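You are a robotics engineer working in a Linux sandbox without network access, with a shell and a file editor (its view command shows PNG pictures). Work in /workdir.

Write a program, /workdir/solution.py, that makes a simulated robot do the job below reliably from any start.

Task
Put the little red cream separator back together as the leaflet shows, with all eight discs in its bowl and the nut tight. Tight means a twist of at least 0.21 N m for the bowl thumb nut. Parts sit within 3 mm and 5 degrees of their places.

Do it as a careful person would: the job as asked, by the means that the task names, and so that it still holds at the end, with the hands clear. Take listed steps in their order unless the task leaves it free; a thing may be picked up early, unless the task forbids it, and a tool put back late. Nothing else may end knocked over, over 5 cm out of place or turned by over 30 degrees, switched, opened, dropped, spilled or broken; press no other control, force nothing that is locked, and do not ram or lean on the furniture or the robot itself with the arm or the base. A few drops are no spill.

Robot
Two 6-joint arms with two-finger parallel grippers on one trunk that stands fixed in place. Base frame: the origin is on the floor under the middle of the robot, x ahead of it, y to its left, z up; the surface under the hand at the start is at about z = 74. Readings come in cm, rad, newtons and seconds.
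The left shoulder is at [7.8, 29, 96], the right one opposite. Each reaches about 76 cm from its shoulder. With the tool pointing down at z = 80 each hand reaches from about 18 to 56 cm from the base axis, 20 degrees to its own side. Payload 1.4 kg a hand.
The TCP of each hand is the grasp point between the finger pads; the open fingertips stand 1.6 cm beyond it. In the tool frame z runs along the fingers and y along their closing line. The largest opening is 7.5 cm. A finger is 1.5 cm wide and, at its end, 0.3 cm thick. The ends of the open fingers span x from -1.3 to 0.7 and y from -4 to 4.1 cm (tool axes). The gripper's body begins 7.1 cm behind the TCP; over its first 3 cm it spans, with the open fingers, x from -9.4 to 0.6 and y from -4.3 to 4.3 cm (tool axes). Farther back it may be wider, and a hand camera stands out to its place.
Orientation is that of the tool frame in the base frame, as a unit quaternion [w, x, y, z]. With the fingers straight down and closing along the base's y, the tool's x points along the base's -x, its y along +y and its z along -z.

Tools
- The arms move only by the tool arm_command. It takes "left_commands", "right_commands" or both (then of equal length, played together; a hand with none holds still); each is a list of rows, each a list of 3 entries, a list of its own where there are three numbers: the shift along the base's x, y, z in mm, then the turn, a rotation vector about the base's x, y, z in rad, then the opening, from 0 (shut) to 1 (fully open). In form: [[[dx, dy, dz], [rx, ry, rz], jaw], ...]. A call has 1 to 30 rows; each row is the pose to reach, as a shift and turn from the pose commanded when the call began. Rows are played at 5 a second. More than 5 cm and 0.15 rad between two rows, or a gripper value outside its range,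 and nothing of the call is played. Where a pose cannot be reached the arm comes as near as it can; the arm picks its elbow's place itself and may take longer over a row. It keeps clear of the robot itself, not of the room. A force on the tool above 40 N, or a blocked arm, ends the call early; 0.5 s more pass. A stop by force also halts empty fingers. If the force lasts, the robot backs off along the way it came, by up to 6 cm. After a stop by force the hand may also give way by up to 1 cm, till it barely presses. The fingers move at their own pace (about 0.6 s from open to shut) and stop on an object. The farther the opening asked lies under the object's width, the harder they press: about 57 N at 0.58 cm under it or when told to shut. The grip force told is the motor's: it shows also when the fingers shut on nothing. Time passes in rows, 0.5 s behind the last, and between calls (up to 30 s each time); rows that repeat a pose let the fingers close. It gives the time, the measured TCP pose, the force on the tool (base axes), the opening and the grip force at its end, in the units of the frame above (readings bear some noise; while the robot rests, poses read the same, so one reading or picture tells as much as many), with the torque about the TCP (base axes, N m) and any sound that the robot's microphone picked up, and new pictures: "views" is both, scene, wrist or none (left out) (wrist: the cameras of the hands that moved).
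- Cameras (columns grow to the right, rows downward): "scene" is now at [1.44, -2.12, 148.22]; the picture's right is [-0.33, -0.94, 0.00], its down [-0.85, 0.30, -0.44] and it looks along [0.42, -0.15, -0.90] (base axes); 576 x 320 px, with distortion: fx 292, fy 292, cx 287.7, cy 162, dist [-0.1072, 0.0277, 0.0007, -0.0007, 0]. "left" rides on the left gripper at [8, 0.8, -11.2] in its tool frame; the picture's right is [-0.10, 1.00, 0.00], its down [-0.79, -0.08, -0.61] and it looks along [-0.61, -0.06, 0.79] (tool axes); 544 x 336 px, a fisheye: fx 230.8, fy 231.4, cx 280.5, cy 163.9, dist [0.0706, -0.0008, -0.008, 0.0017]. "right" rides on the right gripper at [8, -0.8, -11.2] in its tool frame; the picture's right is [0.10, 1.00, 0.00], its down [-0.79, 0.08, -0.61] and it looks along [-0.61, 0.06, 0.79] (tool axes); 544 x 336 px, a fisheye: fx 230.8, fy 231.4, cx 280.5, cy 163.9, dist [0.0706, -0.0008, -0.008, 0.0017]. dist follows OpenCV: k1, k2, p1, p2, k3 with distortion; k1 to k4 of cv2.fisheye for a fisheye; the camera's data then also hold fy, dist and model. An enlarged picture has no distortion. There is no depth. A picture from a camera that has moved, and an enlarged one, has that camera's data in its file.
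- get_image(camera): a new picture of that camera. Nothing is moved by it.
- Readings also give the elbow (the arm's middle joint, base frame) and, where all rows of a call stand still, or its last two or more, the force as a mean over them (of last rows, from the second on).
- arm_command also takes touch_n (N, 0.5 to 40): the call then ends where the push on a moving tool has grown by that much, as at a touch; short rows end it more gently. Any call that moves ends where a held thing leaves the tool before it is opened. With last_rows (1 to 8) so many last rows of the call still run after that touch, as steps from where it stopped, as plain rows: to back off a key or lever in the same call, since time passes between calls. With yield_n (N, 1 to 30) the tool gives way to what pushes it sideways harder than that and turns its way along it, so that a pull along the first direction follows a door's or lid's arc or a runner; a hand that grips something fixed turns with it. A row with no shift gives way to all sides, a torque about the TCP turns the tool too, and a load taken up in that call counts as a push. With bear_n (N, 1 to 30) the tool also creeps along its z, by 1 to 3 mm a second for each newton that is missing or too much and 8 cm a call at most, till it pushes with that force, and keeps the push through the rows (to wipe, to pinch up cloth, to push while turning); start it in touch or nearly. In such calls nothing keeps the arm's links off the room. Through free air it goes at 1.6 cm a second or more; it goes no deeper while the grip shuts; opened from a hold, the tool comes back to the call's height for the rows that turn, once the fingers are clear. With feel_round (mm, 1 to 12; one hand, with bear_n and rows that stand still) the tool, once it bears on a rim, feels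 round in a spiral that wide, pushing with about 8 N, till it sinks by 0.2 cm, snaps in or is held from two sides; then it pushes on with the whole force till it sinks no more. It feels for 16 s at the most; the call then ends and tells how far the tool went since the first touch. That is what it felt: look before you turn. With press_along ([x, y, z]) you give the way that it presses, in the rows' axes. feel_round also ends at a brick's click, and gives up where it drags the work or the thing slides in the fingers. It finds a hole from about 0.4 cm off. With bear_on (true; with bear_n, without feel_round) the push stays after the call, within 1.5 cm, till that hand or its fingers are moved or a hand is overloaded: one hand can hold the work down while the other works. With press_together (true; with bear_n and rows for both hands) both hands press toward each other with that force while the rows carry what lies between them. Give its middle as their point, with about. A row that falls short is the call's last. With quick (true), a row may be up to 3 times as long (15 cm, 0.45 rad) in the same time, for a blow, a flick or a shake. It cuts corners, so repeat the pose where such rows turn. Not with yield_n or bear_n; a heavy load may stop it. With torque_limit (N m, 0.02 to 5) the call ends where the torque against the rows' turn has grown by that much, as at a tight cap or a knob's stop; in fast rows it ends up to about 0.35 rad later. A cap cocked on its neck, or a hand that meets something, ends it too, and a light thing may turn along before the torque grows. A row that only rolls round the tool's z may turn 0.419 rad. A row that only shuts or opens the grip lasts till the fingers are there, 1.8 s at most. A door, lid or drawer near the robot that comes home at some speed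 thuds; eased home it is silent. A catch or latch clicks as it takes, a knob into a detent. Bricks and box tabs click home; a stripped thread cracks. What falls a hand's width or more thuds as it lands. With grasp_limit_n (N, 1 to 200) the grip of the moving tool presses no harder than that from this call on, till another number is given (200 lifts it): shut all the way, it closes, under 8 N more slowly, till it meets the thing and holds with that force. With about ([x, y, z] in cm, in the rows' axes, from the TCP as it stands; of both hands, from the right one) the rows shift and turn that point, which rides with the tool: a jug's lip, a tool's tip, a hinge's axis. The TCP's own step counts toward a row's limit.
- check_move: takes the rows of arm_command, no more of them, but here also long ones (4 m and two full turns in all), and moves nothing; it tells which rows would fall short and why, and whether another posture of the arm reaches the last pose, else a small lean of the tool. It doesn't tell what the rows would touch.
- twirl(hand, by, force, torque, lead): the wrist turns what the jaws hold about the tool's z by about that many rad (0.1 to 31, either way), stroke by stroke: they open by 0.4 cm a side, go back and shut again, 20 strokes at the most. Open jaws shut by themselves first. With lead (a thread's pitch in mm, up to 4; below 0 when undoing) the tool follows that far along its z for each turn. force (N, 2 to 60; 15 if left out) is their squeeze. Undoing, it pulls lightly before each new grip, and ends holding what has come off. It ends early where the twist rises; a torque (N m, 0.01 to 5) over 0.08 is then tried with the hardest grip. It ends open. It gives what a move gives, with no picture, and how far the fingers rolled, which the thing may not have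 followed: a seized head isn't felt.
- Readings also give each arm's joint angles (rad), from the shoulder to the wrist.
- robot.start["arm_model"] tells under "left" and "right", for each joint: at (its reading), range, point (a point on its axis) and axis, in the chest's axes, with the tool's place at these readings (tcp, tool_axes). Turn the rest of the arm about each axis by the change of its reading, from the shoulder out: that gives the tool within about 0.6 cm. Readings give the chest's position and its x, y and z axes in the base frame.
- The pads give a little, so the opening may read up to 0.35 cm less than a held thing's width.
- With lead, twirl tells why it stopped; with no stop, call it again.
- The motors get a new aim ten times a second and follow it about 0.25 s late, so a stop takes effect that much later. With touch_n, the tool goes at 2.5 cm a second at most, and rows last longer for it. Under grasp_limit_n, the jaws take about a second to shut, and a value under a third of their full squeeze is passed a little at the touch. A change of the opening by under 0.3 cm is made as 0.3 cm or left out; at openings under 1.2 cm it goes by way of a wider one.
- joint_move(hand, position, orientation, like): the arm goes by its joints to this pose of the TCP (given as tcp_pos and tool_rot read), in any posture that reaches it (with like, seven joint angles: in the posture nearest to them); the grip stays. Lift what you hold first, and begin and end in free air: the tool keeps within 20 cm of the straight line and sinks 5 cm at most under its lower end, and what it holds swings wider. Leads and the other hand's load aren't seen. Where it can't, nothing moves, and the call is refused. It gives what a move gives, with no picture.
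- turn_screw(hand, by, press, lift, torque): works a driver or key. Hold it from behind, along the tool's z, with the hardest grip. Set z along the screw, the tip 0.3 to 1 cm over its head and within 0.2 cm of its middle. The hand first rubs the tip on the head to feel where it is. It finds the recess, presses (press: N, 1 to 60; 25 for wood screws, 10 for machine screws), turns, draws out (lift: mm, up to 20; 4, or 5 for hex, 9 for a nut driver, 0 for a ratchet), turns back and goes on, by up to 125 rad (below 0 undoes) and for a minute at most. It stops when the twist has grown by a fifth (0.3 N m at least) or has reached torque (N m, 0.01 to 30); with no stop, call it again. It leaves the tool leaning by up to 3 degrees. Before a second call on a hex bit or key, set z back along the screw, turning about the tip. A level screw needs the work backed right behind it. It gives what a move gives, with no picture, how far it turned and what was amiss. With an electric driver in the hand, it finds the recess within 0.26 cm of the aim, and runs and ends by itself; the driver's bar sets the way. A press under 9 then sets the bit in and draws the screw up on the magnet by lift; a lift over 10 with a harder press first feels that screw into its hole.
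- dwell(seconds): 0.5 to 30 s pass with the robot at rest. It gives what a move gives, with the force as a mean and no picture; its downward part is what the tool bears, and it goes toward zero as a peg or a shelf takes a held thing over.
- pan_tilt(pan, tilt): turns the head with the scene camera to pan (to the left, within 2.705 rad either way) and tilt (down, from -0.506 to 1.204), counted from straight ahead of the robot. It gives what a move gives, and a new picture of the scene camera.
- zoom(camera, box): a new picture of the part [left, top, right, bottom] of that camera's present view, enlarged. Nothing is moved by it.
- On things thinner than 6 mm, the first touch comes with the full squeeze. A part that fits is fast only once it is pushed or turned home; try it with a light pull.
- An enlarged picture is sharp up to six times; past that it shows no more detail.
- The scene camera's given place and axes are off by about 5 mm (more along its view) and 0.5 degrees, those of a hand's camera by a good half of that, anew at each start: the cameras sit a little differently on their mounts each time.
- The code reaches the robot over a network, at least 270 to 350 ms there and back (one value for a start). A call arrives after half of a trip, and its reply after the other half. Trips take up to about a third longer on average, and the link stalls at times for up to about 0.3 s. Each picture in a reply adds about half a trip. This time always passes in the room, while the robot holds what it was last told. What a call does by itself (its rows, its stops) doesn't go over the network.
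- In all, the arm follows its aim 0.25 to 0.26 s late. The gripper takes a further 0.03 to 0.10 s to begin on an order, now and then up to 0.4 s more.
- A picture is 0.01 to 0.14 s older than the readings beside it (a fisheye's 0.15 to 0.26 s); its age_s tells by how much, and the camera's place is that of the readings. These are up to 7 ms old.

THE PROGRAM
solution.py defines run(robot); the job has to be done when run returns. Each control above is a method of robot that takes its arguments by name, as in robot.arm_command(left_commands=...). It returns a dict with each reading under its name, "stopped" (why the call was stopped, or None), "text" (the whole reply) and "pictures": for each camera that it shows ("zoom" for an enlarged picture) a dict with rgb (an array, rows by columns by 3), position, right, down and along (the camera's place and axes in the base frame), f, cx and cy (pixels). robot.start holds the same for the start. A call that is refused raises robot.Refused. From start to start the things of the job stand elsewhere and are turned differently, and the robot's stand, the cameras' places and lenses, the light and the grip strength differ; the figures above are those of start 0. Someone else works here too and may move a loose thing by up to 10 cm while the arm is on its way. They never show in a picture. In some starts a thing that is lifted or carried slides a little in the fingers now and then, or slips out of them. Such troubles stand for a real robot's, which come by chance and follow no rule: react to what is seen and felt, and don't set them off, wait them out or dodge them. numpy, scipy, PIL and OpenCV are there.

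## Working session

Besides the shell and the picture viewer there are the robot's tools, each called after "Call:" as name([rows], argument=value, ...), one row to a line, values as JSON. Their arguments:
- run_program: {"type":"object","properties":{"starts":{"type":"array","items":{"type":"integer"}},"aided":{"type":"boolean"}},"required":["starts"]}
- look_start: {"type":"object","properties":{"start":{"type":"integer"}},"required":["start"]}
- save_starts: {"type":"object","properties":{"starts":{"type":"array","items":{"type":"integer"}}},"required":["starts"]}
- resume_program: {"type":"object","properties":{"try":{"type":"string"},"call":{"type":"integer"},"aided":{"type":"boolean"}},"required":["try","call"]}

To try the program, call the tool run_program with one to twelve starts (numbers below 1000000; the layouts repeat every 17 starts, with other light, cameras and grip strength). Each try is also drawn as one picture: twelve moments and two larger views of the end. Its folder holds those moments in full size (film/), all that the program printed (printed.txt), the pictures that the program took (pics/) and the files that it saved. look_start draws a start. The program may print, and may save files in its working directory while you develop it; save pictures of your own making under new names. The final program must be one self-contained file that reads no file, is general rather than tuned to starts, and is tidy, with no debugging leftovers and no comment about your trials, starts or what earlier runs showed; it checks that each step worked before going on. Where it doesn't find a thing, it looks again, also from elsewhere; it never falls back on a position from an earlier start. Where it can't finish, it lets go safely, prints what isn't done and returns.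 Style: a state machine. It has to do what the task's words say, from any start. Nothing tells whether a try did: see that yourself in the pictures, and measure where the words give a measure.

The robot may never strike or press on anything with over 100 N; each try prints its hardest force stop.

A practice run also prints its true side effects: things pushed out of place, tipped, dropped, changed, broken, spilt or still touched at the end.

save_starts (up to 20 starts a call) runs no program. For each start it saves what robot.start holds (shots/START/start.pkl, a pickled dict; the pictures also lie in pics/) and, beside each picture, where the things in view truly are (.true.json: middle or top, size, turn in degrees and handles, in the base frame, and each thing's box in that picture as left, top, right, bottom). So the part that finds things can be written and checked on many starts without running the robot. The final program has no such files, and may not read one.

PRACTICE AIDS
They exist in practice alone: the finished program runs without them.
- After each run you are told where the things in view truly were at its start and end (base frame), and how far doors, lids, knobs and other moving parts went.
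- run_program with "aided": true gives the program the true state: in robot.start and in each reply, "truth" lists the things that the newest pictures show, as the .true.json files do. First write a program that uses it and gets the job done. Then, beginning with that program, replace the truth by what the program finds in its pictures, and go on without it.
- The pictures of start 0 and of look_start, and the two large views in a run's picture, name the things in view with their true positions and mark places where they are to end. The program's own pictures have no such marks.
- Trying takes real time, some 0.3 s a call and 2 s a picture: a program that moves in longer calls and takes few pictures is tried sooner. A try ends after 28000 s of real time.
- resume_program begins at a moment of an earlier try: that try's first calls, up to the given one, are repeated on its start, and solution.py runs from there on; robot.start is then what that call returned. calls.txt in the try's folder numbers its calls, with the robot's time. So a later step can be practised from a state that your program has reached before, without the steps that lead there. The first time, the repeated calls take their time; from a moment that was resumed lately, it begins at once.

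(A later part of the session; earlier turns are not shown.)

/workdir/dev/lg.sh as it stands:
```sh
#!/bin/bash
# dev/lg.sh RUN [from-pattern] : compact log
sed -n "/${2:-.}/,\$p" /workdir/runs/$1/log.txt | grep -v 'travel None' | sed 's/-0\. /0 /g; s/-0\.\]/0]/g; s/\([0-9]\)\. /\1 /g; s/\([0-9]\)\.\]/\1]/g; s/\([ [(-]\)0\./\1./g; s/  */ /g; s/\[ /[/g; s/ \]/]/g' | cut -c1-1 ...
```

View /workdir/dev/out/a.png

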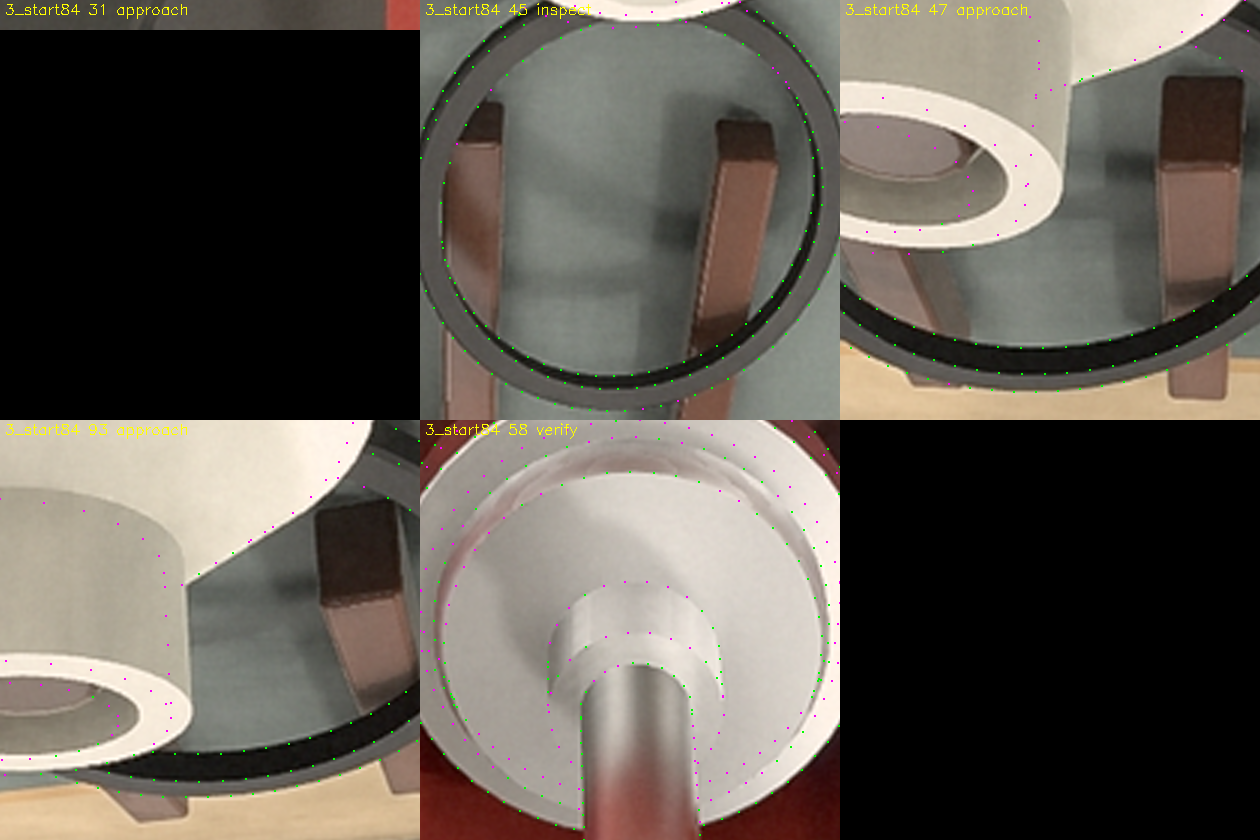

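```bash
cd /workdir; cat dev/src/e_world.py
```

```text
# ---------------------------------------------------------------- the things on the table

GOOD_FIT = 0.42     # share of an outline that has to lie on edges
CHANCE_FIT = 0.2    # and the share that does so by chance


class Part(Body):
    """A part with its estimated pose."""

    def __init__(self, kind, T):
        super().__init__(kind.pieces, T)
        self.kind = kind
        self.holder = None
        self.seated = False
        self.sure = not kind.tumbles        # whether it is known which way up it lies

    @property
    def good_fit(self):
        """The share of its outline that has to lie on edges; where the base lies, its tube mirrors the mat."""
        return 0.28 if self.kind is BASE and self.lean > 45 * DEG else GOOD_FIT

    def doubt(self):
        self.sure = not self.kind.tumbles

    def correct(self, step):
        self.T = motion(step, self.position) @ self.T
        if self.holder:
            self.holder.T[:2, 3] = self.position[:2]

    def rates(self, pivot):
        return {self: carried(pivot - self.position)}


class World:
    """Where the parts are, kept up to date from pictures."""

    def __init__(self, robot):
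        self.belief = Belief()
        self.head = Head(robot, self.belief)
        self.arms = [Arm(robot, side, self.belief) for side in ("left", "right")]
        self.parts, self.fixtures = [], []
        self.leaflet = None
        self.doubts = []        # places where a part seemed to lie and could not be taken
        self.bracing = {}       # an arm that holds something still for the other, with its tool pose and opening

    def other_arm(self, arm):
        return self.arms[arm is self.arms[0]]

    def of_kind(self, kind):
        return [part for part in self.parts if part.kind is kind]

    @property
    def stand(self):
        return self.of_kind(STAND)[0]

    @property
    def tower(self):
        return [part for part in self.parts if part.seated]

    @property
    def rim(self):
        """The topmost of the tower's wide parts."""
        return [part for part in self.tower if part.kind.shape.radius > 5][-1]

    def on_tower(self, part):
        return bool(level_distance(part.position, self.stand.position) < 3)

    def put_in_holder(self, part):
        part.holder = Body(part.kind.holder, pose((*part.position[:2], MAT)) @ spin(yaw_of(self.stand.T)))

    def take_out(self, part):
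        """The part is no longer where the map has it; its holder stays."""
        self.parts.remove(part)
        if part.holder:
            self.fixtures.append(part.holder)
        part.holder = None

    def put_down(self, part):
        """The part has been let go at about its pose."""
        for holder in self.holders_at(part.position) * part.sure:
            self.fixtures.remove(holder)
            part.holder = holder
        self.parts.append(part)
        self.belief.loosen(part, self.resting_spread(part, True))

    def bodies(self, without=()):
        holders = [part.holder for part in self.parts if part.holder]
        return [body for body in self.parts + holders + self.fixtures if body not in without]

    def screens(self, picture, subjects):
        """What may hide the subjects in the picture."""
        def cone(body):
            way = body.middle - picture.eye
            return way, np.linalg.norm(body.points() - body.middle, axis=1).max() / np.linalg.norm(way)

        cones = [cone(subject) for subject in subjects]
        screens = [body for body in self.bodies(subjects) for way, size in [cone(body)]
                   if any(angle_between(way, other) < size + other_size for other, other_size in cones)]
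        hands = [arm for arm in self.arms if arm is picture.source or arm in self.bracing]
        return screens + [gripper_body(arm.tool, arm.width) for arm in hands]

    def seen_rates(self, picture, part, pivot):
        """How errors make the part seem displaced in the picture."""
        rates = {member: -block for member, block in picture.source.camera_rates(pivot).items()}
        return {**rates, **(part.rates(pivot) if part else {})}

    @staticmethod
    def fit_noise(picture, pivot):
        way = pivot - picture.eye
        distance = np.linalg.norm(way)
        return spread(np.array([0.001, 0.001, 0.003]) * distance, 0.3 * DEG, swing(UP, way))

    def take_in(self, picture, rates, prior, fit):
        self.belief.update(rates, prior, fit)
        picture.T = picture.source.camera

    def fit(self, picture, part, others=(), tries=2):
        """Fits a part to the picture.  Returns the rates and the prior that go with the fit, too."""
        pivot = part.middle
        rates = self.seen_rates(picture, part, pivot)
        prior = self.belief.uncertainty(rates) + self.fit_noise(picture, pivot)
        return rates, prior, match(picture, [part], self.screens(picture, [part]) + list(others), pivot, prior, tries)

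    def observe(self, picture, part, others=(), tries=2):
        """Fits a part to the picture and learns from it if the fit is good."""
        rates, prior, fit = self.fit(picture, part, others, tries)
        if fit.support > part.good_fit:
            self.take_in(picture, rates, prior, fit)
        return fit

    def in_view(self, picture, count):
        """The parts that show best in the picture."""
        parts = [part for part in self.parts if picture.shows(picture.project(part.middle), 15)
                 and (part.middle - picture.eye) @ picture.T[:3, 2] > 3]
        parts.sort(key=lambda part: np.linalg.norm(part.middle - picture.eye) / np.sqrt(part.kind.shape.radius))
        return parts[:count]

    def locate_camera(self, picture):
        """Finds a camera's pose from all the parts that it shows.  Returns whether that worked."""
        parts = self.in_view(picture, 9)
        if not parts:
            return False
        pivot = np.mean([part.middle for part in parts], 0)
        rates = self.seen_rates(picture, None, pivot)
        noise = spread(0.3, 0.7 * DEG)
        prior = self.belief.uncertainty({**rates, **self.stand.rates(pivot)}) + noise
        fit = match(picture, parts, self.screens(picture, parts), pivot, prior, tries=6)
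        if fit.support < 0.3:
            return False
        self.take_in(picture, {**rates, **self.stand.rates(pivot)}, prior, fit)
        return sum(self.observe(picture, part, tries=1).support > GOOD_FIT for part in parts[:6]) >= 2

    # ------------------------------------------------------------ finding parts

    @staticmethod
    def resting_spread(part, leaning):
        turns = part.kind.turns
        if leaning:
            return spread(0.5, [7 * DEG, 7 * DEG, turns], part.T[:3, :3])
        return spread([0.5, 0.5, 0.1 if part.kind is BASE else 0.03], [0.3 * DEG, 0.3 * DEG, turns])

    @staticmethod
    def turned_right(picture, kind, T):
        """The pose, turned so that a spout's tube or the stand's label lies where the picture has it."""
        if len(kind.pieces) == 1:
            return T
        angles = np.arange(-180, 180, 2) * DEG
        if kind is STAND:
            angles, colour = np.arange(120, 241) * DEG, "red"
            points = Lathe.revolve((5.45, 4), np.linspace(-32, 32, 33) * DEG)
        else:
            colour = kind.colour
            points = np.array([(x, y, 2.5 - x / 9) for x in np.arange(6, 11.1, 0.5) for y in (-0.5, 0, 0.5)])
        poses = T @ spin(angles)
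        places = apply_all(poses, points)
        shown = picture.coloured(picture.project(places), colour) != (kind is STAND)
        hidden = Body(solid(kind.shape), T).hides(places.reshape(-1, 3), picture.eye).reshape(shown.shape)
        scores = np.where(hidden, 0.4, shown).mean(1)
        return poses[np.convolve(np.pad(scores, 3, "wrap"), np.ones(7), "valid").argmax()]

    def may_lie(self, part, leaning):
        """Tells whether the place is free; once a holder has been emptied, no more holders are assumed."""
        kind = part.kind
        if kind.holder and self.fixtures and not leaning and not self.holders_at(part.position):
            return False
        if sum(level_distance(place, part.middle) < 2 for place in self.doubts) > 1:
            return False
        shares = (1.0, 0.3) if leaning else (0.75, 0.75)
        if any(level_distance(other.middle, part.middle) < np.dot(shares, (other.kind.shape.radius, kind.shape.radius))
               for other in self.parts):
            return False
        if not leaning:
            return True
        gap = min(body.distance(part.points()).min() for body in self.fixtures + [self.leaflet])
        return gap > -0.7 and (gap < 0.7 or part.bottom < MAT + 1.0)

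    def mistaken(self, picture, part):
        """Tells whether a known part of the same colour fills most of the part's place in the picture."""
        behind = picture.eye + 1.4 * (part.surface(picture.eye) - picture.eye)
        return any(other.hides(behind, picture.eye).mean() > 0.6
                   for other in self.parts if other.kind.colour == part.kind.colour)

    def holders_at(self, position):
        return [holder for holder in self.fixtures if level_distance(holder.position, position) < 1.5]

    def sightings(self, picture, kind, centre, reach, leaning):
        """Parts of a kind that the picture seems to show round the centre, each with its support."""
        level = centre * [1, 1, 0] + UP * MAT
        if leaning:
            heights = (0, 1.2) if kind.holder else (-0.4,)      # caught on a holder; partly off the mat
            guesses = [pose(level + UP * height) @ T for T in kind.attitudes() for height in heights]
        else:
            guesses = [pose(level + UP * kind.rest)]
        likely = [option for guess in guesses
                  for option in search(picture, kind, guess, reach, kind.count + 1, 0.25 * leaning)]
        parts = (Part(kind, T) for _, T in sorted(likely, key=lambda option: -option[0]))
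        parts = (part for part in parts
                 if self.may_lie(part, leaning) and not (leaning and self.mistaken(picture, part)))
        found = []
        for part in itertools.islice(parts, 80):
            part.T = self.turned_right(picture, kind, part.T)
            if kind.holder and not leaning:
                self.put_in_holder(part)
            screens = [body for body in self.screens(picture, [part]) + [part.holder, self.leaflet]
                       if body and (leaning or getattr(body, "kind", None) is not kind)]
            prior = self.resting_spread(part, leaning) + self.fit_noise(picture, part.middle)
            fit = match(picture, [part], screens, part.middle, prior, tries=int(leaning))
            shown = fit.count / len(part.outline(picture.eye)[0])
            if fit.support > part.good_fit and shown > 0.45:
                part.T = motion(fit.twist, part.middle) @ part.T
                support = coverage(picture, part, screens)[0] if leaning else fit.support
                if support > part.good_fit:
                    found.append((support - 0.1 * (1 - shown), part, picture, leaning))
        return found

    def missing(self):
        return [kind for kind in KINDS if len(self.of_kind(kind)) < kind.count]

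    def admit(self, sightings):
        """Takes the best sightings of missing parts whose places are free into the map."""
        for _, part, picture, leaning in sorted(sightings, key=lambda sighting: -sighting[0]):
            if part.kind in self.missing() and self.may_lie(part, leaning):
                picture.T = picture.source.camera
                if part.holder:
                    self.fixtures = [body for body in self.fixtures if body not in self.holders_at(part.position)]
                if not leaning:
                    part.T = pose((*part.position[:2], MAT + part.kind.rest)) @ spin(yaw_of(part.T))
                self.parts.append(part)
                self.belief.renew(part, self.resting_spread(part, leaning))
                self.observe(picture, part, tries=1)

    def find_in(self, pictures, centre, reach):
        """Looks for all missing parts: first upright, then leaning."""
        for leaning in (False, True):
            self.admit([sighting for kind in self.missing() for picture in pictures
                        for sighting in self.sightings(picture, kind, centre, reach, leaning)])
        return not self.missing()

    def identify(self, picture, part):
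        """Finds in a close picture how the part lies: so as to explain the most edges.  Returns whether it is there."""
        self.take_out(part)
        known = len(self.parts)
        self.admit([((share - CHANCE_FIT) * length * (1.0 if leaning else 1.1), seen, picture, leaning)
                    for leaning in (False, True)
                    for _, seen, *_ in self.sightings(picture, part.kind, part.middle, (2.4, 2.4), leaning)
                    for share, length in [coverage(picture, seen, self.screens(picture, [seen]))]])
        for found in self.parts[known:]:
            found.sure = True
        if len(self.parts) == known:
            self.doubts.append(part.middle)
        return len(self.parts) > known

    def find_tower(self):
        """Looks with the scene camera where the tower has been moved to.  Returns whether it was found."""
        tower, stand, rim = [part for part in self.parts if self.on_tower(part)], self.stand, self.rim
        picture = self.head.look(rim.middle, 60)
        screens = self.bodies(tower)
        prior = spread([0.7, 0.7, 0.2], np.array([0.3, 0.3, 8]) * DEG)
        best = GOOD_FIT, None
        for _, T in search(picture, rim.kind, rim.T, (13, 13), 2):
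            move = self.turned_right(picture, STAND, T @ inverse(rim.T) @ stand.T @ spin(-yaw_of(stand.T)))
            move = move @ inverse(stand.T)
            pivot = apply(move, stand.position)
            fit = match(picture, displaced(tower, move), screens, pivot, prior)
            best = max(best, (fit.support, motion(fit.twist, pivot) @ move), key=lambda option: option[0])
        if best[1] is None:
            return False
        for part in tower:
            part.T = best[1] @ part.T
        self.belief.renew(stand, spread([0.6, 0.6, 0.2], np.array([0.4, 0.4, 3]) * DEG))
        for part in tower[1:]:
            self.belief.renew(part, spread(0.05, 0.5 * DEG), stand.rates(part.position))
        return True
```

```bash
cd /workdir; cat dev/src/f_plan.py
```

```text
# ---------------------------------------------------------------- choosing grips and ways

HEADINGS = np.arange(-180, 180, 10) * DEG
TILTS = np.arange(0, 61, 5) * DEG               # of the fingers against a part's axis
RIGHTING_TILTS = np.arange(-50, 61, 5) * DEG    # the same for a part that leans far
GIVING_TILTS = np.arange(100, 261, 10) * DEG    # and for one that is held out to the other hand
CRUISE = MAT + 12.5         # nothing loose stands this tall
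DECK = (16.5, 86.5)         # front and top of the plate that bears the arms
DETOUR = 6.0                # cost of setting a part down on its way, for the other arm
STAND_OFF = 6.0             # from which the hands come together to pass a part


@dataclass
class Plan:
    cost: float
    arm: Arm
    grip: Grip
    hold: np.ndarray        # the tool in the part's frame
    contact: np.ndarray     # where the pads touch the part, in the tool frame
    target: np.ndarray      # the part where it is put; None if it is handed over
    to_seat: bool = True    # or only to a place on the mat, for the other arm


def clearance(world, points, radii=0.0, without=()):
    """For each row of points, the least gap between balls round them and the things in the room."""
    gaps = (world.leaflet.distance(points) - radii).min(-1)
    low, high = points.reshape(-1, 3).min(0), points.reshape(-1, 3).max(0)
    for body in world.bodies(without):
        if level_distance(np.clip(body.middle, low, high), body.middle) < 19:
            gaps = np.minimum(gaps, (body.distance_from_above(points) - radii).min(-1))
    return gaps


def robot_clearance(world, arm, points, radii):
    """For each row of points, the least gap between balls round them and the rest of the robot."""
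    gaps = [np.maximum(points[..., 0] - DECK[0], points[..., 2] - DECK[1]),
            np.maximum(level_distance(points, arm.turret) - 5.5, points[..., 2] - 101)]
    for other, (tool, width) in world.bracing.items():
        if other is not arm:
            (centres,), other_radii = other.balls(tool[None])
            gaps.append((np.linalg.norm(points[..., None, :] - centres, axis=-1) - 1.25 * other_radii).min(-1))
            gaps.append(gripper_body(tool, width, palm=False).distance(points))
    return (np.min(gaps, 0) - radii).min(-1)


def hand_clearance(world, arm, tools, opening, touched=()):
    """Gap round the hand and wrist at each of the tool poses.  The fingers may come near what is touched."""
    centres, radii = arm.balls(tools)
    fingers = apply_all(tools, finger_points(opening))
    return np.min([clearance(world, centres, radii), clearance(world, fingers, without=touched),
                   robot_clearance(world, arm, centres, radii), robot_clearance(world, arm, fingers, 0.0),
                   (centres[..., 2] - radii).min(1) - MAT], 0)


def contact_at(grip, tilt):
    return pad_contact(grip.depth, tilt if TILTS[0] <= tilt <= TILTS[-1] else 0.0)


def holds(grip, side=1, tilts=TILTS):
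    """Tool poses in a part's frame: tilts by headings."""
    axes = tool_axes(*[angles.ravel() for angles in np.meshgrid(HEADINGS, tilts)]).reshape(len(tilts), -1, 3, 3)
    contacts = np.array([[contact_at(grip, tilt)] for tilt in tilts])
    return pose(UP * grip.height + side * grip.wall * axes[..., 1], axes) @ pose(-contacts)


def posture_costs(q, margin):
    costs = 4 * np.maximum(1 - margin / 0.3, 0) ** 2 + 0.6 * q[:, 5] ** 2 + 2.4 * (q[:, 4] - np.pi / 2) ** 2
    return np.where(margin > 0.03, costs, np.inf)


def gap_costs(gaps):
    return np.where(gaps > 0.2, 4 * np.maximum(1.3 - gaps, 0) ** 2, np.inf)


def pose_costs(world, arm, tools, rise, opening, touched):
    """How awkward it is to come down by rise to each of the tool poses; infinite where it can't be done."""
    shape, tools = tools.shape[:-2], tools.reshape(-1, 4, 4)
    q, margin = arm.joints_for(tools)
    costs = posture_costs(q, np.minimum(margin, arm.joints_for(raised(tools, rise))[1]))
    able = costs < np.inf
    if able.any():
        costs[able] += gap_costs(hand_clearance(world, arm, tools[able], opening, touched))
    return costs.reshape(shape)


def lowest_tip(tools, opening):
    """The height of the fingers' lowest point at each of the tool poses."""
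    return (tools[..., 2, :3] @ finger_points(opening).T).min(-1) + tools[..., 2, 3]


def floor_under(part):
    return min(MAT, part.bottom)


def grip_height(part, grip):
    return apply(part.T, UP * grip.height)[2]


def over_grip(part, grip):
    """How far the part reaches up over the place where it is gripped."""
    return part.kind.shape.height - grip.height if grip.wall else part.top - grip_height(part, grip)


def grip_for(part, grips=GRIPS):
    """The part's grip; a thin part that lies on the table is taken with the very tips."""
    grip = grips[part.kind]
    room = grip_height(part, grip) - floor_under(part)
    return replace(grip, depth=room, tilt=0, press=0.3 * (room < 0.6)) if room < grip.depth else grip


def pick_rise(part):
    """Height over the grip from which the hand looks at a part, and by which it lifts it."""
    return max(over_grip(part, GRIPS[part.kind]) + 3.0, 4.5 if part.kind is PLUG else 3.5)


def pick_costs(world, arm, part, grip, tools, failed):
    """How awkward it is to take the part up with each of the holds; worse if a like plan has failed."""
    touched = [part, part.holder] + world.tower * world.on_tower(part)
    picks = part.T @ tools
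    costs = pose_costs(world, arm, picks, pick_rise(part), grip.opening, touched)
    if not grip.wall:
        slope, sunk = np.abs(picks[..., 2, 1]), np.maximum(floor_under(part) - lowest_tip(picks, grip.width), 0)
        costs += np.where((slope < 0.45) & (sunk < 0.5), 20 * slope ** 2 + 10 * sunk ** 2, np.inf)
    if part.kind is RING and part.holder:
        askew = np.abs(np.cos(HEADINGS + yaw_of(part.T) - yaw_of(part.holder.T)))
        costs += np.where(askew < 0.6, 30 * askew ** 2, np.inf)     # the fingers have to close between its bars
    for plan in failed:
        costs += 2.0 * (plan.arm is arm) * (np.linalg.norm((tools - plan.hold)[..., :3, :3], axis=(-2, -1)) < 0.5)
    return costs


def tilt_costs(grip, tilts):
    return ((tilts[:, None] / DEG - grip.tilt) / 15) ** 2


def cheapest(costs):
    return np.unravel_index(costs.argmin(), costs.shape)


def best_plan(world, arm, part, target, rise, keep_bearing, failed):
    """The best way for the arm to take the part to the target, or None."""
    grip, best = grip_for(part), None
    tilts = TILTS if grip.wall or part.lean < 25 * DEG else RIGHTING_TILTS
    for side in (-1, 1) if grip.wall else (1,):
        tools = holds(grip, side, tilts)
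        puts = pose_costs(world, arm, target @ tools, rise, grip.opening, world.tower + [part])
        costs = pick_costs(world, arm, part, grip, tools, failed) + tilt_costs(grip, tilts)
        costs += puts if keep_bearing else puts.min(1, keepdims=True)
        if len(part.pieces) > 1:
            costs[:, -side * np.sin(HEADINGS) > 0.9] = np.inf       # the tube is there
        tilt, heading = cheapest(costs)
        if costs[tilt, heading] < (best.cost if best else np.inf):
            turned = 0.0 if keep_bearing else HEADINGS[puts[tilt].argmin()] - HEADINGS[heading]
            best = Plan(costs[tilt, heading], arm, grip, tools[tilt, heading], contact_at(grip, tilts[tilt]),
                        target @ spin(turned))
    return best


def seat_costs(world, arm, kind, target, rise):
    """How awkward it is for the arm to bring a part down to the target with each of the usual holds."""
    grip = GRIPS[kind]
    return pose_costs(world, arm, target @ holds(grip), rise, grip.opening, world.tower) + tilt_costs(grip, TILTS)


def best_giving(world, arm, part, target, rise, failed):
    """The best way for the arm to take a fallen part up so that its top stays free for the other hand, or None."""
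    grip = grip_for(part, GIVING_GRIPS)
    tools = holds(grip, 1, GIVING_TILTS)
    costs = pick_costs(world, arm, part, grip, tools, failed) + 4 * (1 - tools[..., 2, 2])
    costs += 8 * (1 + (part.T @ tools)[..., 2, 2])
    costs += min(seat_costs(world, world.other_arm(arm), part.kind, target, rise).min(), DETOUR)
    best = cheapest(costs)
    return Plan(costs[best], arm, grip, tools[best], contact_at(grip, np.pi), None) if costs[best] < np.inf else None


def hands_gap(giver, giver_opening, taker, taker_opening, tools):
    """The gap between two hands, for each of the taker's tool poses in the giver's tool frame."""
    own, other = hand_balls(giver.mount), hand_balls(taker.mount)
    gaps = []
    for poses, opening, balls, near in ((tools, taker_opening, other, giver_opening),
                                        (inverse(tools), giver_opening, own, taker_opening)):
        body = gripper_body(np.eye(4), near)
        gaps += [body.distance(apply_all(poses, finger_points(opening))).min(1),
                 (body.distance(apply_all(poses, balls[:, :3])) - balls[:, 3]).min(1) - 1]
    between = np.linalg.norm(apply_all(tools, other[:, :3])[:, :, None] - own[:, :3], axis=-1)
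    return np.min(gaps + [(between - other[:, 3:] - own[:, 3]).min((1, 2)) - 1], 0)


def best_exchange(world, giver, load, kind, target, rise):
    """Where the giver's tool best holds out its load, and the other arm's plan to take that to the target; or None."""
    taker, grip = world.other_arm(giver), GRIPS[kind]
    puts = seat_costs(world, taker, kind, target, rise)
    wishes = np.minimum(puts.min(1), DETOUR + (TILTS / (15 * DEG)) ** 2)[:, None]
    tools = (load.T @ holds(grip)).reshape(-1, 4, 4)
    gaps = [hands_gap(giver, giver.width + wider, taker, opening, backed(tools, distance))
            for wider, opening, distance in ((0, grip.opening, 0), (0, grip.opening, 1.5), (1.4, grip.width, 0))]
    hold_costs = (gap_costs(np.min(gaps, 0)).reshape(len(TILTS), -1) + wishes).ravel()
    options = np.argsort(hold_costs + np.repeat(np.arange(len(TILTS)) % 2 * 100, len(HEADINGS)))[:40]
    places = np.array(list(itertools.product(range(26, 48, 7), range(-14, 15, 7), range(89, 112, 7))), float)
    axes = tool_axes(*np.array(list(itertools.product(range(-120, 121, 20), range(30, 111, 20)))).T * DEG)
    offers = (pose(places[:, None, None], axes[:, None]) @ spin(HEADINGS[::3])).reshape(-1, 4, 4)
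    offer_costs = posture_costs(*giver.kinematics.solve(offers)) + 0.1 * (offers[:, 2, 3] - MAT)
    good = np.argsort(offer_costs)[:6000]
    offers = offers[good]
    costs = np.stack([posture_costs(*taker.kinematics.solve(offers @ tools[k])) + hold_costs[k] + offer_costs[good]
                      for k in options], 1)
    for ranks in np.split(np.argsort(costs, None)[:6000], 20):
        offer, option = np.unravel_index(ranks, costs.shape)
        takes = offers[offer] @ tools[options[option]]
        totals = costs[offer, option] + sum(pose_costs(world, arm, backed(poses, back), 2.0, FULL_OPENING, ()) / 2
                                            for arm, poses in ((giver, offers[offer]), (taker, takes))
                                            for back in (0, STAND_OFF))
        if totals.min() < np.inf:
            tilt, heading = divmod(options[option[totals.argmin()]], len(HEADINGS))
            plan = Plan(puts[tilt].min(), taker, grip, holds(grip)[tilt, heading], contact_at(grip, TILTS[tilt]),
                        target @ spin(HEADINGS[puts[tilt].argmin()] - HEADINGS[heading]))
            return offers[offer[totals.argmin()]], plan
    return None


def best_view(world, part, attempt):
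    """The arm and the tool pose from which it best looks at the part, however that lies; or None."""
    tilts = TILTS[:10:3]
    height = 2 * np.hypot(part.kind.shape.radius, part.kind.shape.height / 2) + 3 - (part.middle[2] - MAT)
    tools = np.array([backed(pose(part.middle, tool_axes(HEADINGS, tilt)), max(height, 6) / np.cos(tilt))
                      for tilt in tilts])
    best = np.inf, None
    for arm in world.arms:
        costs = pose_costs(world, arm, tools, 2.0, FULL_OPENING, [part]) + (tilts[:, None] / (20 * DEG)) ** 2
        costs += 1.5 * np.cos(3 * HEADINGS + 2 * attempt)       # from another side each time
        eyes = (tools @ arm.mount)[..., :3, 3].reshape(-1, 3)
        costs += 10 * sum(body.hides(eyes, part.middle + UP) for body in world.bodies([part])).reshape(costs.shape)
        best = min(best, (costs.min(), (arm, tools[cheapest(costs)])), key=lambda option: option[0])
    return best[1]


def free_places(world, part):
    """Places on the mat in front of the stand with room for the part and the fingers, best first."""
    places = world.stand.position + Lathe.revolve((12, 0), np.arange(120, 271, 10) * DEG)
    gaps = clearance(world, places[:, None] + UP, part.kind.shape.radius, without=[part])
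    return [places[k] for k in np.argsort(0.01 * places[:, 1] - np.minimum(gaps, 3)) if gaps[k] > 1.5]


def resting_pose(world, arm, part, load):
    """Where the arm can set its load down as upright as may be: on a free place, or else where the part has been."""
    places = free_places(world, part)[:8]
    if not places:
        return part.T
    axes = tool_axes(*np.array(list(itertools.product(HEADINGS[::2], np.arange(-30, 46, 15) * DEG))).T)
    poses = pose(rotation=axes) @ load.T
    points = apply_all(poses, Body(load.pieces, np.eye(4)).points())
    poses = pose(np.array(places)[:, None] - np.c_[points.mean(1)[:, :2], points[..., 2].min(1)]) @ poses
    costs = pose_costs(world, arm, poses @ inverse(load.T), 3.0, arm.width + 1.5, ())
    costs += 30 * np.minimum(1 - poses[..., 2, 2], 0.4) + 0.1 * np.arange(len(places))[:, None]
    return poses[cheapest(costs)] if costs.min() < np.inf else part.T


def best_nudge(world, ring, seat, attempt):
    """The arm and the tool pose, in the seat's frame, that best close along the ring's slope; or None."""
    tools = holds(NUDGE)
    slope = unit(ring.axis * [1, 1, 0]) @ turn(UP * np.sin(2 * attempt) * 10 * DEG)
    askew = 1 - ((seat @ tools)[..., :3, 1] @ slope) ** 2
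    best = np.inf, None
    for arm in world.arms:
        costs = pose_costs(world, arm, seat @ tools, 5.0, NUDGE.opening, world.tower + [ring])
        costs += tilt_costs(NUDGE, TILTS) + 20 * askew
        best = min(best, (costs.min(), (arm, tools[cheapest(costs)])), key=lambda option: option[0])
    return best[1]


def best_stroke(world, arm, nut, touched):
    """The worth and the tool poses, in the nut's frame, of the arm's best clockwise stroke round the nut."""
    grip, best = GRIPS[NUT], (0.0, None)
    tools = holds(grip)[TILTS < 40 * DEG]
    costs = pose_costs(world, arm, nut @ tools, 2.5, grip.opening, touched)
    for tilt, first in zip(*np.nonzero(costs < 6)):
        turns = np.arange(first, first - 19, -1)
        turns = turns[:np.r_[costs[tilt, turns] < 6, False].argmin()]
        worth = (len(turns) - 1) * (1 - 0.08 * costs[tilt, turns].mean()) * np.cos(TILTS[tilt])
        best = max(best, (worth, tools[tilt, turns]), key=lambda option: option[0])
    return best


def best_brace(world, hood, nut, touched):
    """The arm that holds the hood from the side, its tool pose in the hood's frame, and the arm that turns the nut."""
    best = 0.0, None
    for (arm, turner), (height, tilt) in itertools.product((world.arms, world.arms[::-1]),
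                                                           ((1.2, 80), (1.5, 85), (2.4, 88))):
        tools = pose(UP * height, tool_axes(HEADINGS, tilt * DEG)) @ pose((0, 0, -0.85))
        costs = pose_costs(world, arm, hood.T @ tools, 5.0, FULL_OPENING, [hood])
        if costs.min() < np.inf:
            world.bracing = {arm: (hood.T @ tools[costs.argmin()], GRIPS[HOOD].width)}
            worth = best_stroke(world, turner, nut, touched)[0] / (1 + 0.06 * costs.min())
            best = max(best, (worth, (arm, tools[costs.argmin()], turner)), key=lambda option: option[0])
            world.bracing = {}
    return best[1]


def route(world, arm, goal, load=None):
    """Legs that go up, across and down to the goal, as low as is safe.  load: a held body, in the tool frame."""
    start = arm.tool
    tips = np.vstack([finger_points(arm.width)] + ([load.points()] if load else []))
    best = -np.inf, None
    for extra in np.arange(0, 25, 3):
        rises = [np.clip(CRUISE + extra - apply(T, tips)[:, 2].min(), 0, 25) for T in (start, goal)]
        if level_distance(goal[:3, 3], start[:3, 3]) < 2.5:
            rises = [extra, extra]
        rises[1] = max(rises[1], 2.0 if load else 0.0)
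        legs = [(raised(start, rises[0]), True, FAST), (raised(goal, rises[1]), False, FAST), (goal, True, BRISK)]
        joints = arm.trajectory(legs)
        tools = arm.calibration.true_poses(np.linspace(joints[:-1], joints[1:], 3)[:2].reshape(-1, 6), 0.0)
        tools = np.concatenate([[start, goal], tools])
        gaps = np.minimum(hand_clearance(world, arm, tools, arm.width), clearance(world, apply_all(tools, tips)))
        away = [level_distance(tools[:, :3, 3], T[:3, 3]) for T in (start, goal)]
        spare = (gaps - np.min([gaps[k] - 0.3 + 0.5 * away[k] for k in (0, 1)], 0).clip(None, 2.5)).min()
        if spare >= 0:
            return legs
        best = max(best, (spare, legs), key=lambda option: option[0])
    return best[1]
```

```bash
cd /workdir; for s in 69 82 79 81 72; do echo "#### $s"; dev/lg.sh 033_start$s 'TEST tank' | grep 'TEST\|slide\|RESULT\|descend' | awk '/TEST/{printf "\n%s %s:",$3,$4; next} /slide/{printf " s%s=%s",$4,$5; next} /descend/{printf " d(%s %s %s)",$5,$6,$7; next} /RESULT/{printf " => %s",$2}'; echo; done
```

```text
#### 69

r0.00 s0.00: d([0 .1 .68]) s180=.65 s90=.72 s180=.40 s270=.59 s0=.61 => aim
r0.25 s0.00: d([.06 .16 .67]) s180=.75 s90=.79 s180=.77 s270=.73 s0=.71 => aim
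r-.25 s0.00: d([-.06 .02 .11]) => release
r0.00 s0.25: d([.12 .11 .66]) s180=.73 s90=.81 s180=.76 s270=.72 s0=.70 => aim
r0.00 s-.25: d([.16 .01 .63]) s180=.69 s90=.68 s180=.61 s270=.72 s0=.72 => aim
r0.30 s0.30: d([-.01 .09 .83]) s180=.86 s90=.94 s180=.95 s270=.83 s0=.86 => aim
r-.30 s-.30: d([.15 .01 .52]) s180=.64 s90=.62 s180=.58 s270=.68 s0=.62 => aim
r0.50 s0.00: d([.1 .12 .6]) s180=.64 s90=.71 s180=.57 s270=.71 s0=.73 => aim
r-.50 s0.00: d([0 0 .36]) s180=.44 s90=.38 s180=.40 s270=.46 s0=.33 d([.04 0 .31]) => release d(-.16 -.09] [.1) d([.32 .31 .52]) s180=.55 s90=.66 s180=.55 s270=.65 s0=.46 d([.36 .23 .64]) s180=.71 s90=.78 s180=.76 s270=.72 s0=.77 d([-.13 -.02 -.05])
#### 82

r0.00 s0.00: d([-.11 .08 .11]) => release
r0.25 s0.00: d([.19 .17 .6]) s180=.65 s90=.69 s180=.71 s270=.67 s0=.68 => aim
r-.25 s0.00: d([-.02 .06 .14]) => release
r0.00 s0.25: d([-.09 -.08 .05]) => release
r0.00 s-.25: d([-.06 .07 .01]) => release
r0.30 s0.30: d([.11 .24 .53]) s180=.64 s90=.66 s180=.66 s270=.61 s0=.64 => aim
r-.30 s-.30: d([-.07 -.04 .76]) s180=.85 s90=.49 s180=.14 d([-.31 .12 .05]) => release
r0.50 s0.00: d([.29 .11 .64]) s180=.62 s90=.72 s180=.66 s270=.71 s0=.71 => aim
r-.50 s0.00: d([-.13 .09 .69]) s180=.85 s90=.82 s180=.85 s270=.83 s0=.15 d([.1 -.08 .08]) => release d([-.03 -.01 .03])
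#### 79

r0.00 s0.00: d([-.06 -.02 -.03]) => release
r0.25 s0.00: d([-.03 .05 .52]) s180=.52 s90=.64 s180=.57 s270=.37 s0=.50 => aim
r-.25 s0.00: d([-.01 0 .04]) => release
r0.00 s0.25: d([-.14 -.16 .05]) => release
r0.00 s-.25: d([-.09 .09 .03]) => release
r0.30 s0.30: d([.01 .07 .64]) s180=.71 s90=.73 s180=.71 s270=.62 s0=.74 => aim
r-.30 s-.30: d([.02 .09 .04]) => release
r0.50 s0.00: d([.04 .04 .61]) s180=.68 s90=.70 s180=.67 s270=.71 s0=.72 => aim
r-.50 s0.00: d([-.05 -.02 .07]) => release d([-.09 0 .02])
#### 81

r0.00 s0.00: d([-.05 -.01 .12]) => release
r0.25 s0.00: d([.14 .13 .64]) s180=.61 s90=.62 s180=.64 s270=.63 s0=.69 => aim
r-.25 s0.00: d([-.07 .04 .07]) => release
r0.00 s0.25: d([.03 -.09 .04]) => release
r0.00 s-.25: d([.17 0 .61]) s180=.70 s90=.57 s180=.62 s270=.65 s0=.62 => aim
r0.30 s0.30: d([.02 .05 .71]) s180=.72 s90=.72 s180=.75 s270=.59 s0=.64 => aim
r-.30 s-.30: d([.13 -.01 .61]) s180=.74 s90=.68 s180=.74 s270=.67 s0=.65 => aim
r0.50 s0.00: d([.12 .19 .64]) s180=.62 s90=.61 s180=.66 s270=.56 s0=.60 => aim
r-.50 s0.00: d([-.08 -.06 .71]) s180=.83 s90=.77 s180=.82 s270=.75 s0=.63 => aim d([-.03 .06 .02])
#### 72

r0.00 s0.00: d([-.08 -.06 .04]) => release
r0.25 s0.00: d([.11 .15 .64]) s180=.68 s90=.67 s180=.70 s270=.63 s0=.63 => aim
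r-.25 s0.00: d([-.14 -.01 .05]) => release
r0.00 s0.25: d([-.08 -.07 .08]) => release
r0.00 s-.25: d([.15 -.07 .52]) s180=.61 s90=.66 s180=.55 s270=.57 s0=.60 => aim
r0.30 s0.30: d([.21 .06 .66]) s180=.68 s90=.65 s180=.74 s270=.63 s0=.66 => aim
r-.30 s-.30: d([.17 .03 .57]) s180=.69 s90=.57 s180=.09 d([-.17 .01 .07]) => release
r0.50 s0.00: d([.12 -.03 .67]) s180=.70 s90=.66 s180=.71 s270=.64 s0=.63 => aim
r-.50 s0.00: d([.08 .04 .06]) => release d([.11 .02 .51]) s180=.32 d([-.11 -.1 .02])
```

```bash
cd /workdir; cat dev/src/b_vision.py | sed -n 150,295p; cat dev/t64.py; dev/lg.sh 033_start81 'step .* tank' | head -30
```

```text
    here = picture.project(points)
    shift = np.stack([picture.project(points + 1e-3 * axis) - here for axis in np.eye(3)], -1) * 1e3
    return np.concatenate([shift, np.cross((points - pivot)[:, None], shift)], -1)


def snap(picture, outline, pivot, prior, twist, reaches):
    """Draws an outline, given at twist zero, onto the edges.  prior: information about the twist."""
    points, tangents = outline
    noise = 1.0 + len(points) / 100
    info = np.zeros((6, 6))
    for reach in reaches:
        move = motion(twist, pivot)
        moved = apply(move, points)
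        pixels, normals = picture.trace(moved, tangents @ move[:3, :3].T)
        offset, strength = picture.edges(pixels, normals, reach)
        rates = np.einsum("ni,nij->nj", normals, pixel_rates(picture, moved, pivot + twist[:3]))
        step, scale = np.zeros(6), max(0.8, reach / 2.5)
        for _ in range(4):
            weighted = rates.T * (strength / (1 + ((offset - rates @ step) / scale) ** 2) ** 2 / noise)
            info = weighted @ rates
            step = np.linalg.solve(info + prior, weighted @ offset - prior @ twist)
        twist = twist + step
    agreement = strength * np.exp(-0.5 * ((offset - rates @ step) / 0.9) ** 2)
    return twist, info, float(agreement.mean())


def guesses(picture, outline, pivot, covariance, count):
    """Twists within the covariance at which the outline falls on many edges, best first."""
    thin = max(1, len(outline[0]) // 300)
    points, tangents = outline[0][::thin], outline[1][::thin]
    rates = pixel_rates(picture, points, pivot)
    root = np.linalg.cholesky(covariance)
    values, vectors = np.linalg.eigh(np.einsum("nia,nib->ab", rates @ root, rates @ root) / len(points))
    blur = 2.0 if values[-1] < 20 ** 2 else 3.0
    ranges = [np.arange(-n, n + 1) * 1.4 * blur / sigma for sigma in np.sqrt(values[-4:] + 1e-9)
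              for n in [min(int(2.7 * sigma / (1.4 * blur)), 30)]]
    grid = np.stack(np.meshgrid(*ranges), -1).reshape(-1, 4)
    grid = grid[np.argsort((grid ** 2).sum(1))[:30000]]
    grid = grid[(grid ** 2).sum(1) < 3.2 ** 2]
    twists = grid @ (root @ vectors[:, -4:]).T
    pixels, normals = picture.trace(points, tangents)
    scores = np.concatenate([picture.evidence(pixels + np.einsum("nij,kj->kni", rates, chunk), normals, blur).mean(1)
                             for chunk in np.array_split(twists, len(twists) // 2000 + 1)])
    scores = scores * (1 - 0.015 * (grid ** 2).sum(1))
    chosen = []
    while len(chosen) < count and scores.max() > -np.inf:
        best = scores.argmax()
        chosen.append(twists[best])
        scores[(grid - grid[best]) ** 2 @ values[-4:] < (2.5 * blur) ** 2] = -np.inf
    return chosen


def match(picture, bodies, screens, pivot, covariance, tries=3):
    """Fits the bodies as one rigid group to the picture.  The screens hide them and stay put."""
    prior = np.linalg.inv(covariance)
    outline = visible_outline(picture, bodies, screens)
    if len(outline[0]) < 20:
        return Fit(np.zeros(6), np.zeros((6, 6)), 0.0, 0)
    coarse = [part[::max(1, len(part) // 400)] for part in outline]
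    starts = guesses(picture, outline, pivot, covariance, tries) if tries else [np.zeros(6)]
    results = [snap(picture, coarse, pivot, prior, start, (7, 5, 4, 3, 2)) for start in starts]
    twist = max(results, key=lambda r: r[2] - 0.002 * r[0] @ prior @ r[0])[0]
    move = motion(twist, pivot)
    points, tangents = visible_outline(picture, displaced(bodies, move), screens)
    if len(points) < 20:
        return Fit(np.zeros(6), np.zeros((6, 6)), 0.0, 0)
    outline = apply(inverse(move), points), tangents @ move[:3, :3]
    twist, info, support = snap(picture, outline, pivot, prior, twist, (3, 2, 2))
    return Fit(twist, info, support, len(points))


def search(picture, kind, guess, reach, count, rough=0.0):
    """Scores and likely poses of a part, best first: the guess, shifted level by up to reach (x, y).

    rough: by how much the guess's outline may differ from the part's.
    """
    distance = np.linalg.norm(guess[:3, 3] - picture.eye)
    blur = max(2, int(np.ceil(rough * picture.focal[0] / distance)))
    tile, cells = distance / 7, int(np.ceil(picture.focal[0] / 7 / (1.75 * blur)))
    steps = (np.arange(cells) + 0.5) * tile / cells - tile / 2
    offsets = np.stack(np.meshgrid(steps, steps, 0), -1).reshape(-1, 3)
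    places, scores = [np.zeros((0, 3))], [np.zeros(0)]
    for x, y in itertools.product(*[np.arange(-r + tile / 2, r + tile / 2, tile) for r in reach]):
        body = Body(solid(kind.shape), pose((x, y, 0)) @ guess)
        if not picture.shows(picture.project(body.middle), -picture.focal[0] / 14):
            continue
        surface = body.surface(picture.eye)
        shifts = picture.project(body.middle + offsets[:, None]) - picture.project(body.middle)
        share = picture.coloured(picture.project(surface[::max(1, len(surface) // 24)]) + shifts, kind.colour).mean(1)
        likely = share > 0.4
        if likely.any():
            pixels, normals = evenly(picture, *body.outline(picture.eye), 70)
            places.append(body.position + offsets[likely])
            scores.append(picture.evidence(pixels + shifts[likely], normals, blur).mean(1) * share[likely] * blur)
    places, scores = np.concatenate(places), np.concatenate(scores)
    best = []
    while len(best) < count and len(scores) and scores.max() > 0.04:
        place = places[scores.argmax()]
        best.append((scores.max(), pose(place, guess[:3, :3])))
        scores[np.linalg.norm(places - place, axis=1) < 0.7 * kind.shape.radius] = 0
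    return best


# ---------------------------------------------------------------- what is known, and how well

class Belief:
    """One Kalman filter over the errors of all its members: arms, scene camera and parts.

    A measured quantity is given as rates: for each member, its derivative by that member's error.
    """

    def __init__(self):
        self.slots, self.covariance = {}, np.zeros((0, 0))

    def matrix(self, rates):
        matrix = np.zeros((len(next(iter(rates.values()))), len(self.covariance)))
        for member, block in rates.items():
            matrix[:, self.slots[member]] = block
        return matrix

    def uncertainty(self, rates):
        matrix = self.matrix(rates)
        return matrix @ self.covariance @ matrix.T

    def renew(self, member, noise, rates=None):
        """From now on the member's error is this quantity plus noise."""
        if member not in self.slots:
            self.slots[member] = slice(len(self.covariance), len(self.covariance) + len(noise))
            self.covariance = np.pad(self.covariance, (0, len(noise)))
        slot = self.slots[member]
        change = np.eye(len(self.covariance))
        change[slot] = self.matrix(rates) if rates else 0
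        self.covariance = change @ self.covariance @ change.T
        self.covariance[slot, slot] += noise

    def loosen(self, member, noise):
        self.covariance[self.slots[member], self.slots[member]] += noise

    def update(self, rates, prior, fit):
        """Takes in a fit that was made with this prior: the quantity's uncertainty plus the fit's own noise."""
        gain = self.covariance @ self.matrix(rates).T @ np.linalg.inv(prior)
        self.covariance -= gain @ (prior - np.linalg.inv(np.linalg.inv(prior) + fit.info)) @ gain.T
        self.covariance = (self.covariance + self.covariance.T) / 2
        step = gain @ fit.twist
        for member, slot in self.slots.items():
            member.correct(step[slot])
# measure_placed on logged pictures; nudge plans
exec(open('/workdir/dev/t44.py').read().split("CASES=")[0])
def placed(run,n):
    d=pickle.load(open(f'/workdir/runs/{run}/p{n:04d}.pkl','rb')); p=undump(d)
    f=[f for f in sorted(glob.glob(f'/workdir/runs/{run}/s*verify.bin')) if int(f.split('/')[-1][1:5])<n][-1]
    job=snapshot(f); w=job.world; a=job.arm; p.source=a; a.width=d['width']; a.calibration.true_poses=lambda q,dr:d['tool'][None]
    a.look=lambda pts:p; job.part.pieces=job.part.kind.pieces
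    LOG.clear(); job.note=lambda *x:LOG.append(fmt([y for y in x if not isinstance(y,Picture)])); t=time.process_time()
    r=job.measure_placed(); print(run,n,job.part.kind.name,r,LOG[-1],'%.0fs'%(time.process_time()-t)); return job
for run,n in (('032_start72',289),('032_start72',291),('032_start75',287),('032_start75',289),('032_start75',315),('032_start75',317),('032_start84',335)): placed(run,n)
== step 18 tank right cost .0 tilt 35 at [48.13 -45.12 74.91] lean 0
 [116 254s] approach fit(.64/329 [-.15 -.07 .15] [-.1 -.1 -.1])
 [118 258s] descend [-.02 -.02 -.13] [0 .2 -.1] F[-3 0 2] g0
 [118 258s] at grip [-.02 -.02 -.13] [0 .2 -.1]
 [119 260s] closed .14 F[-2 0 3] g54
 [120 262s] lifted .14 F[0 1 -2] g54 L[.72 -.21 1.12] [-.9 -2.1 -.2]
 [122 267s] tower fit(.56/229 [0 0 .07] [-.2 .1 0])
 [122 267s] measure fit(.62/246 [-.16 .09 -.09] [0 -.7 -.3]) [-.1 .07 -.04] [0 -.7 -.3]
 [122 267s] room [5.8 7.13] [.66 .6]
 [124 270s] tower fit(.57/198 [0 .04 .03] [0 .1 0])
 [124 270s] measure fit(.67/246 [-.01 0 0] [0 0 0]) [-.02 -.01 .01] [0 0 0]
 [124 270s] room [5.8 7.13] [.66 .6]
 [126 276s] aim .21 .41 [.09 0 .07] [.1 -.3 0]
TEST tank r0.00 s0.00
 before [-.09 0 -.07] [-.1 .3 0]
 [127 279s] descend -.50 [-.05 -.01 .12] [.5 -.5 0] F[2 1 2] g54
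 RESULT release
 [129 281s] tower fit(.55/193 [.08 -.01 .05] [-.1 0 0])
 [129 281s] measure fit(.65/246 [0 0 .01] [.1 -.1 0]) [.01 .02 0] [.1 -.1 0]
TEST tank r0.25 s0.00
 before [-.01 .04 -.02] [-.3 .2 0]
 [132 291s] descend -.50 [.14 .13 .64] [.9 -1.2 0] F[1 2 3] g54
 [133 293s] slide 180 .61 [-.12 -.12 .59] [1 -1.5 0]
 [134 294s] slide 90 .62 [-.14 .15 .58] [.6 -1.3 0]
 [135 296s] slide 180 .64 [-.13 -.02 .62] [1.1 -1.5 0]
 [136 298s] slide 270 .63 [.11 -.11 .63] [1 -1.1 0]
 [137 300s] slide 0 .69 [.29 .22 .7] [.7 -.8 0]
 [137 300s] setback does not go onto its seat
 RESULT aim
 [140 303s] tower fit(.53/186 [.1 -.06 .06] [0 0 0])
```

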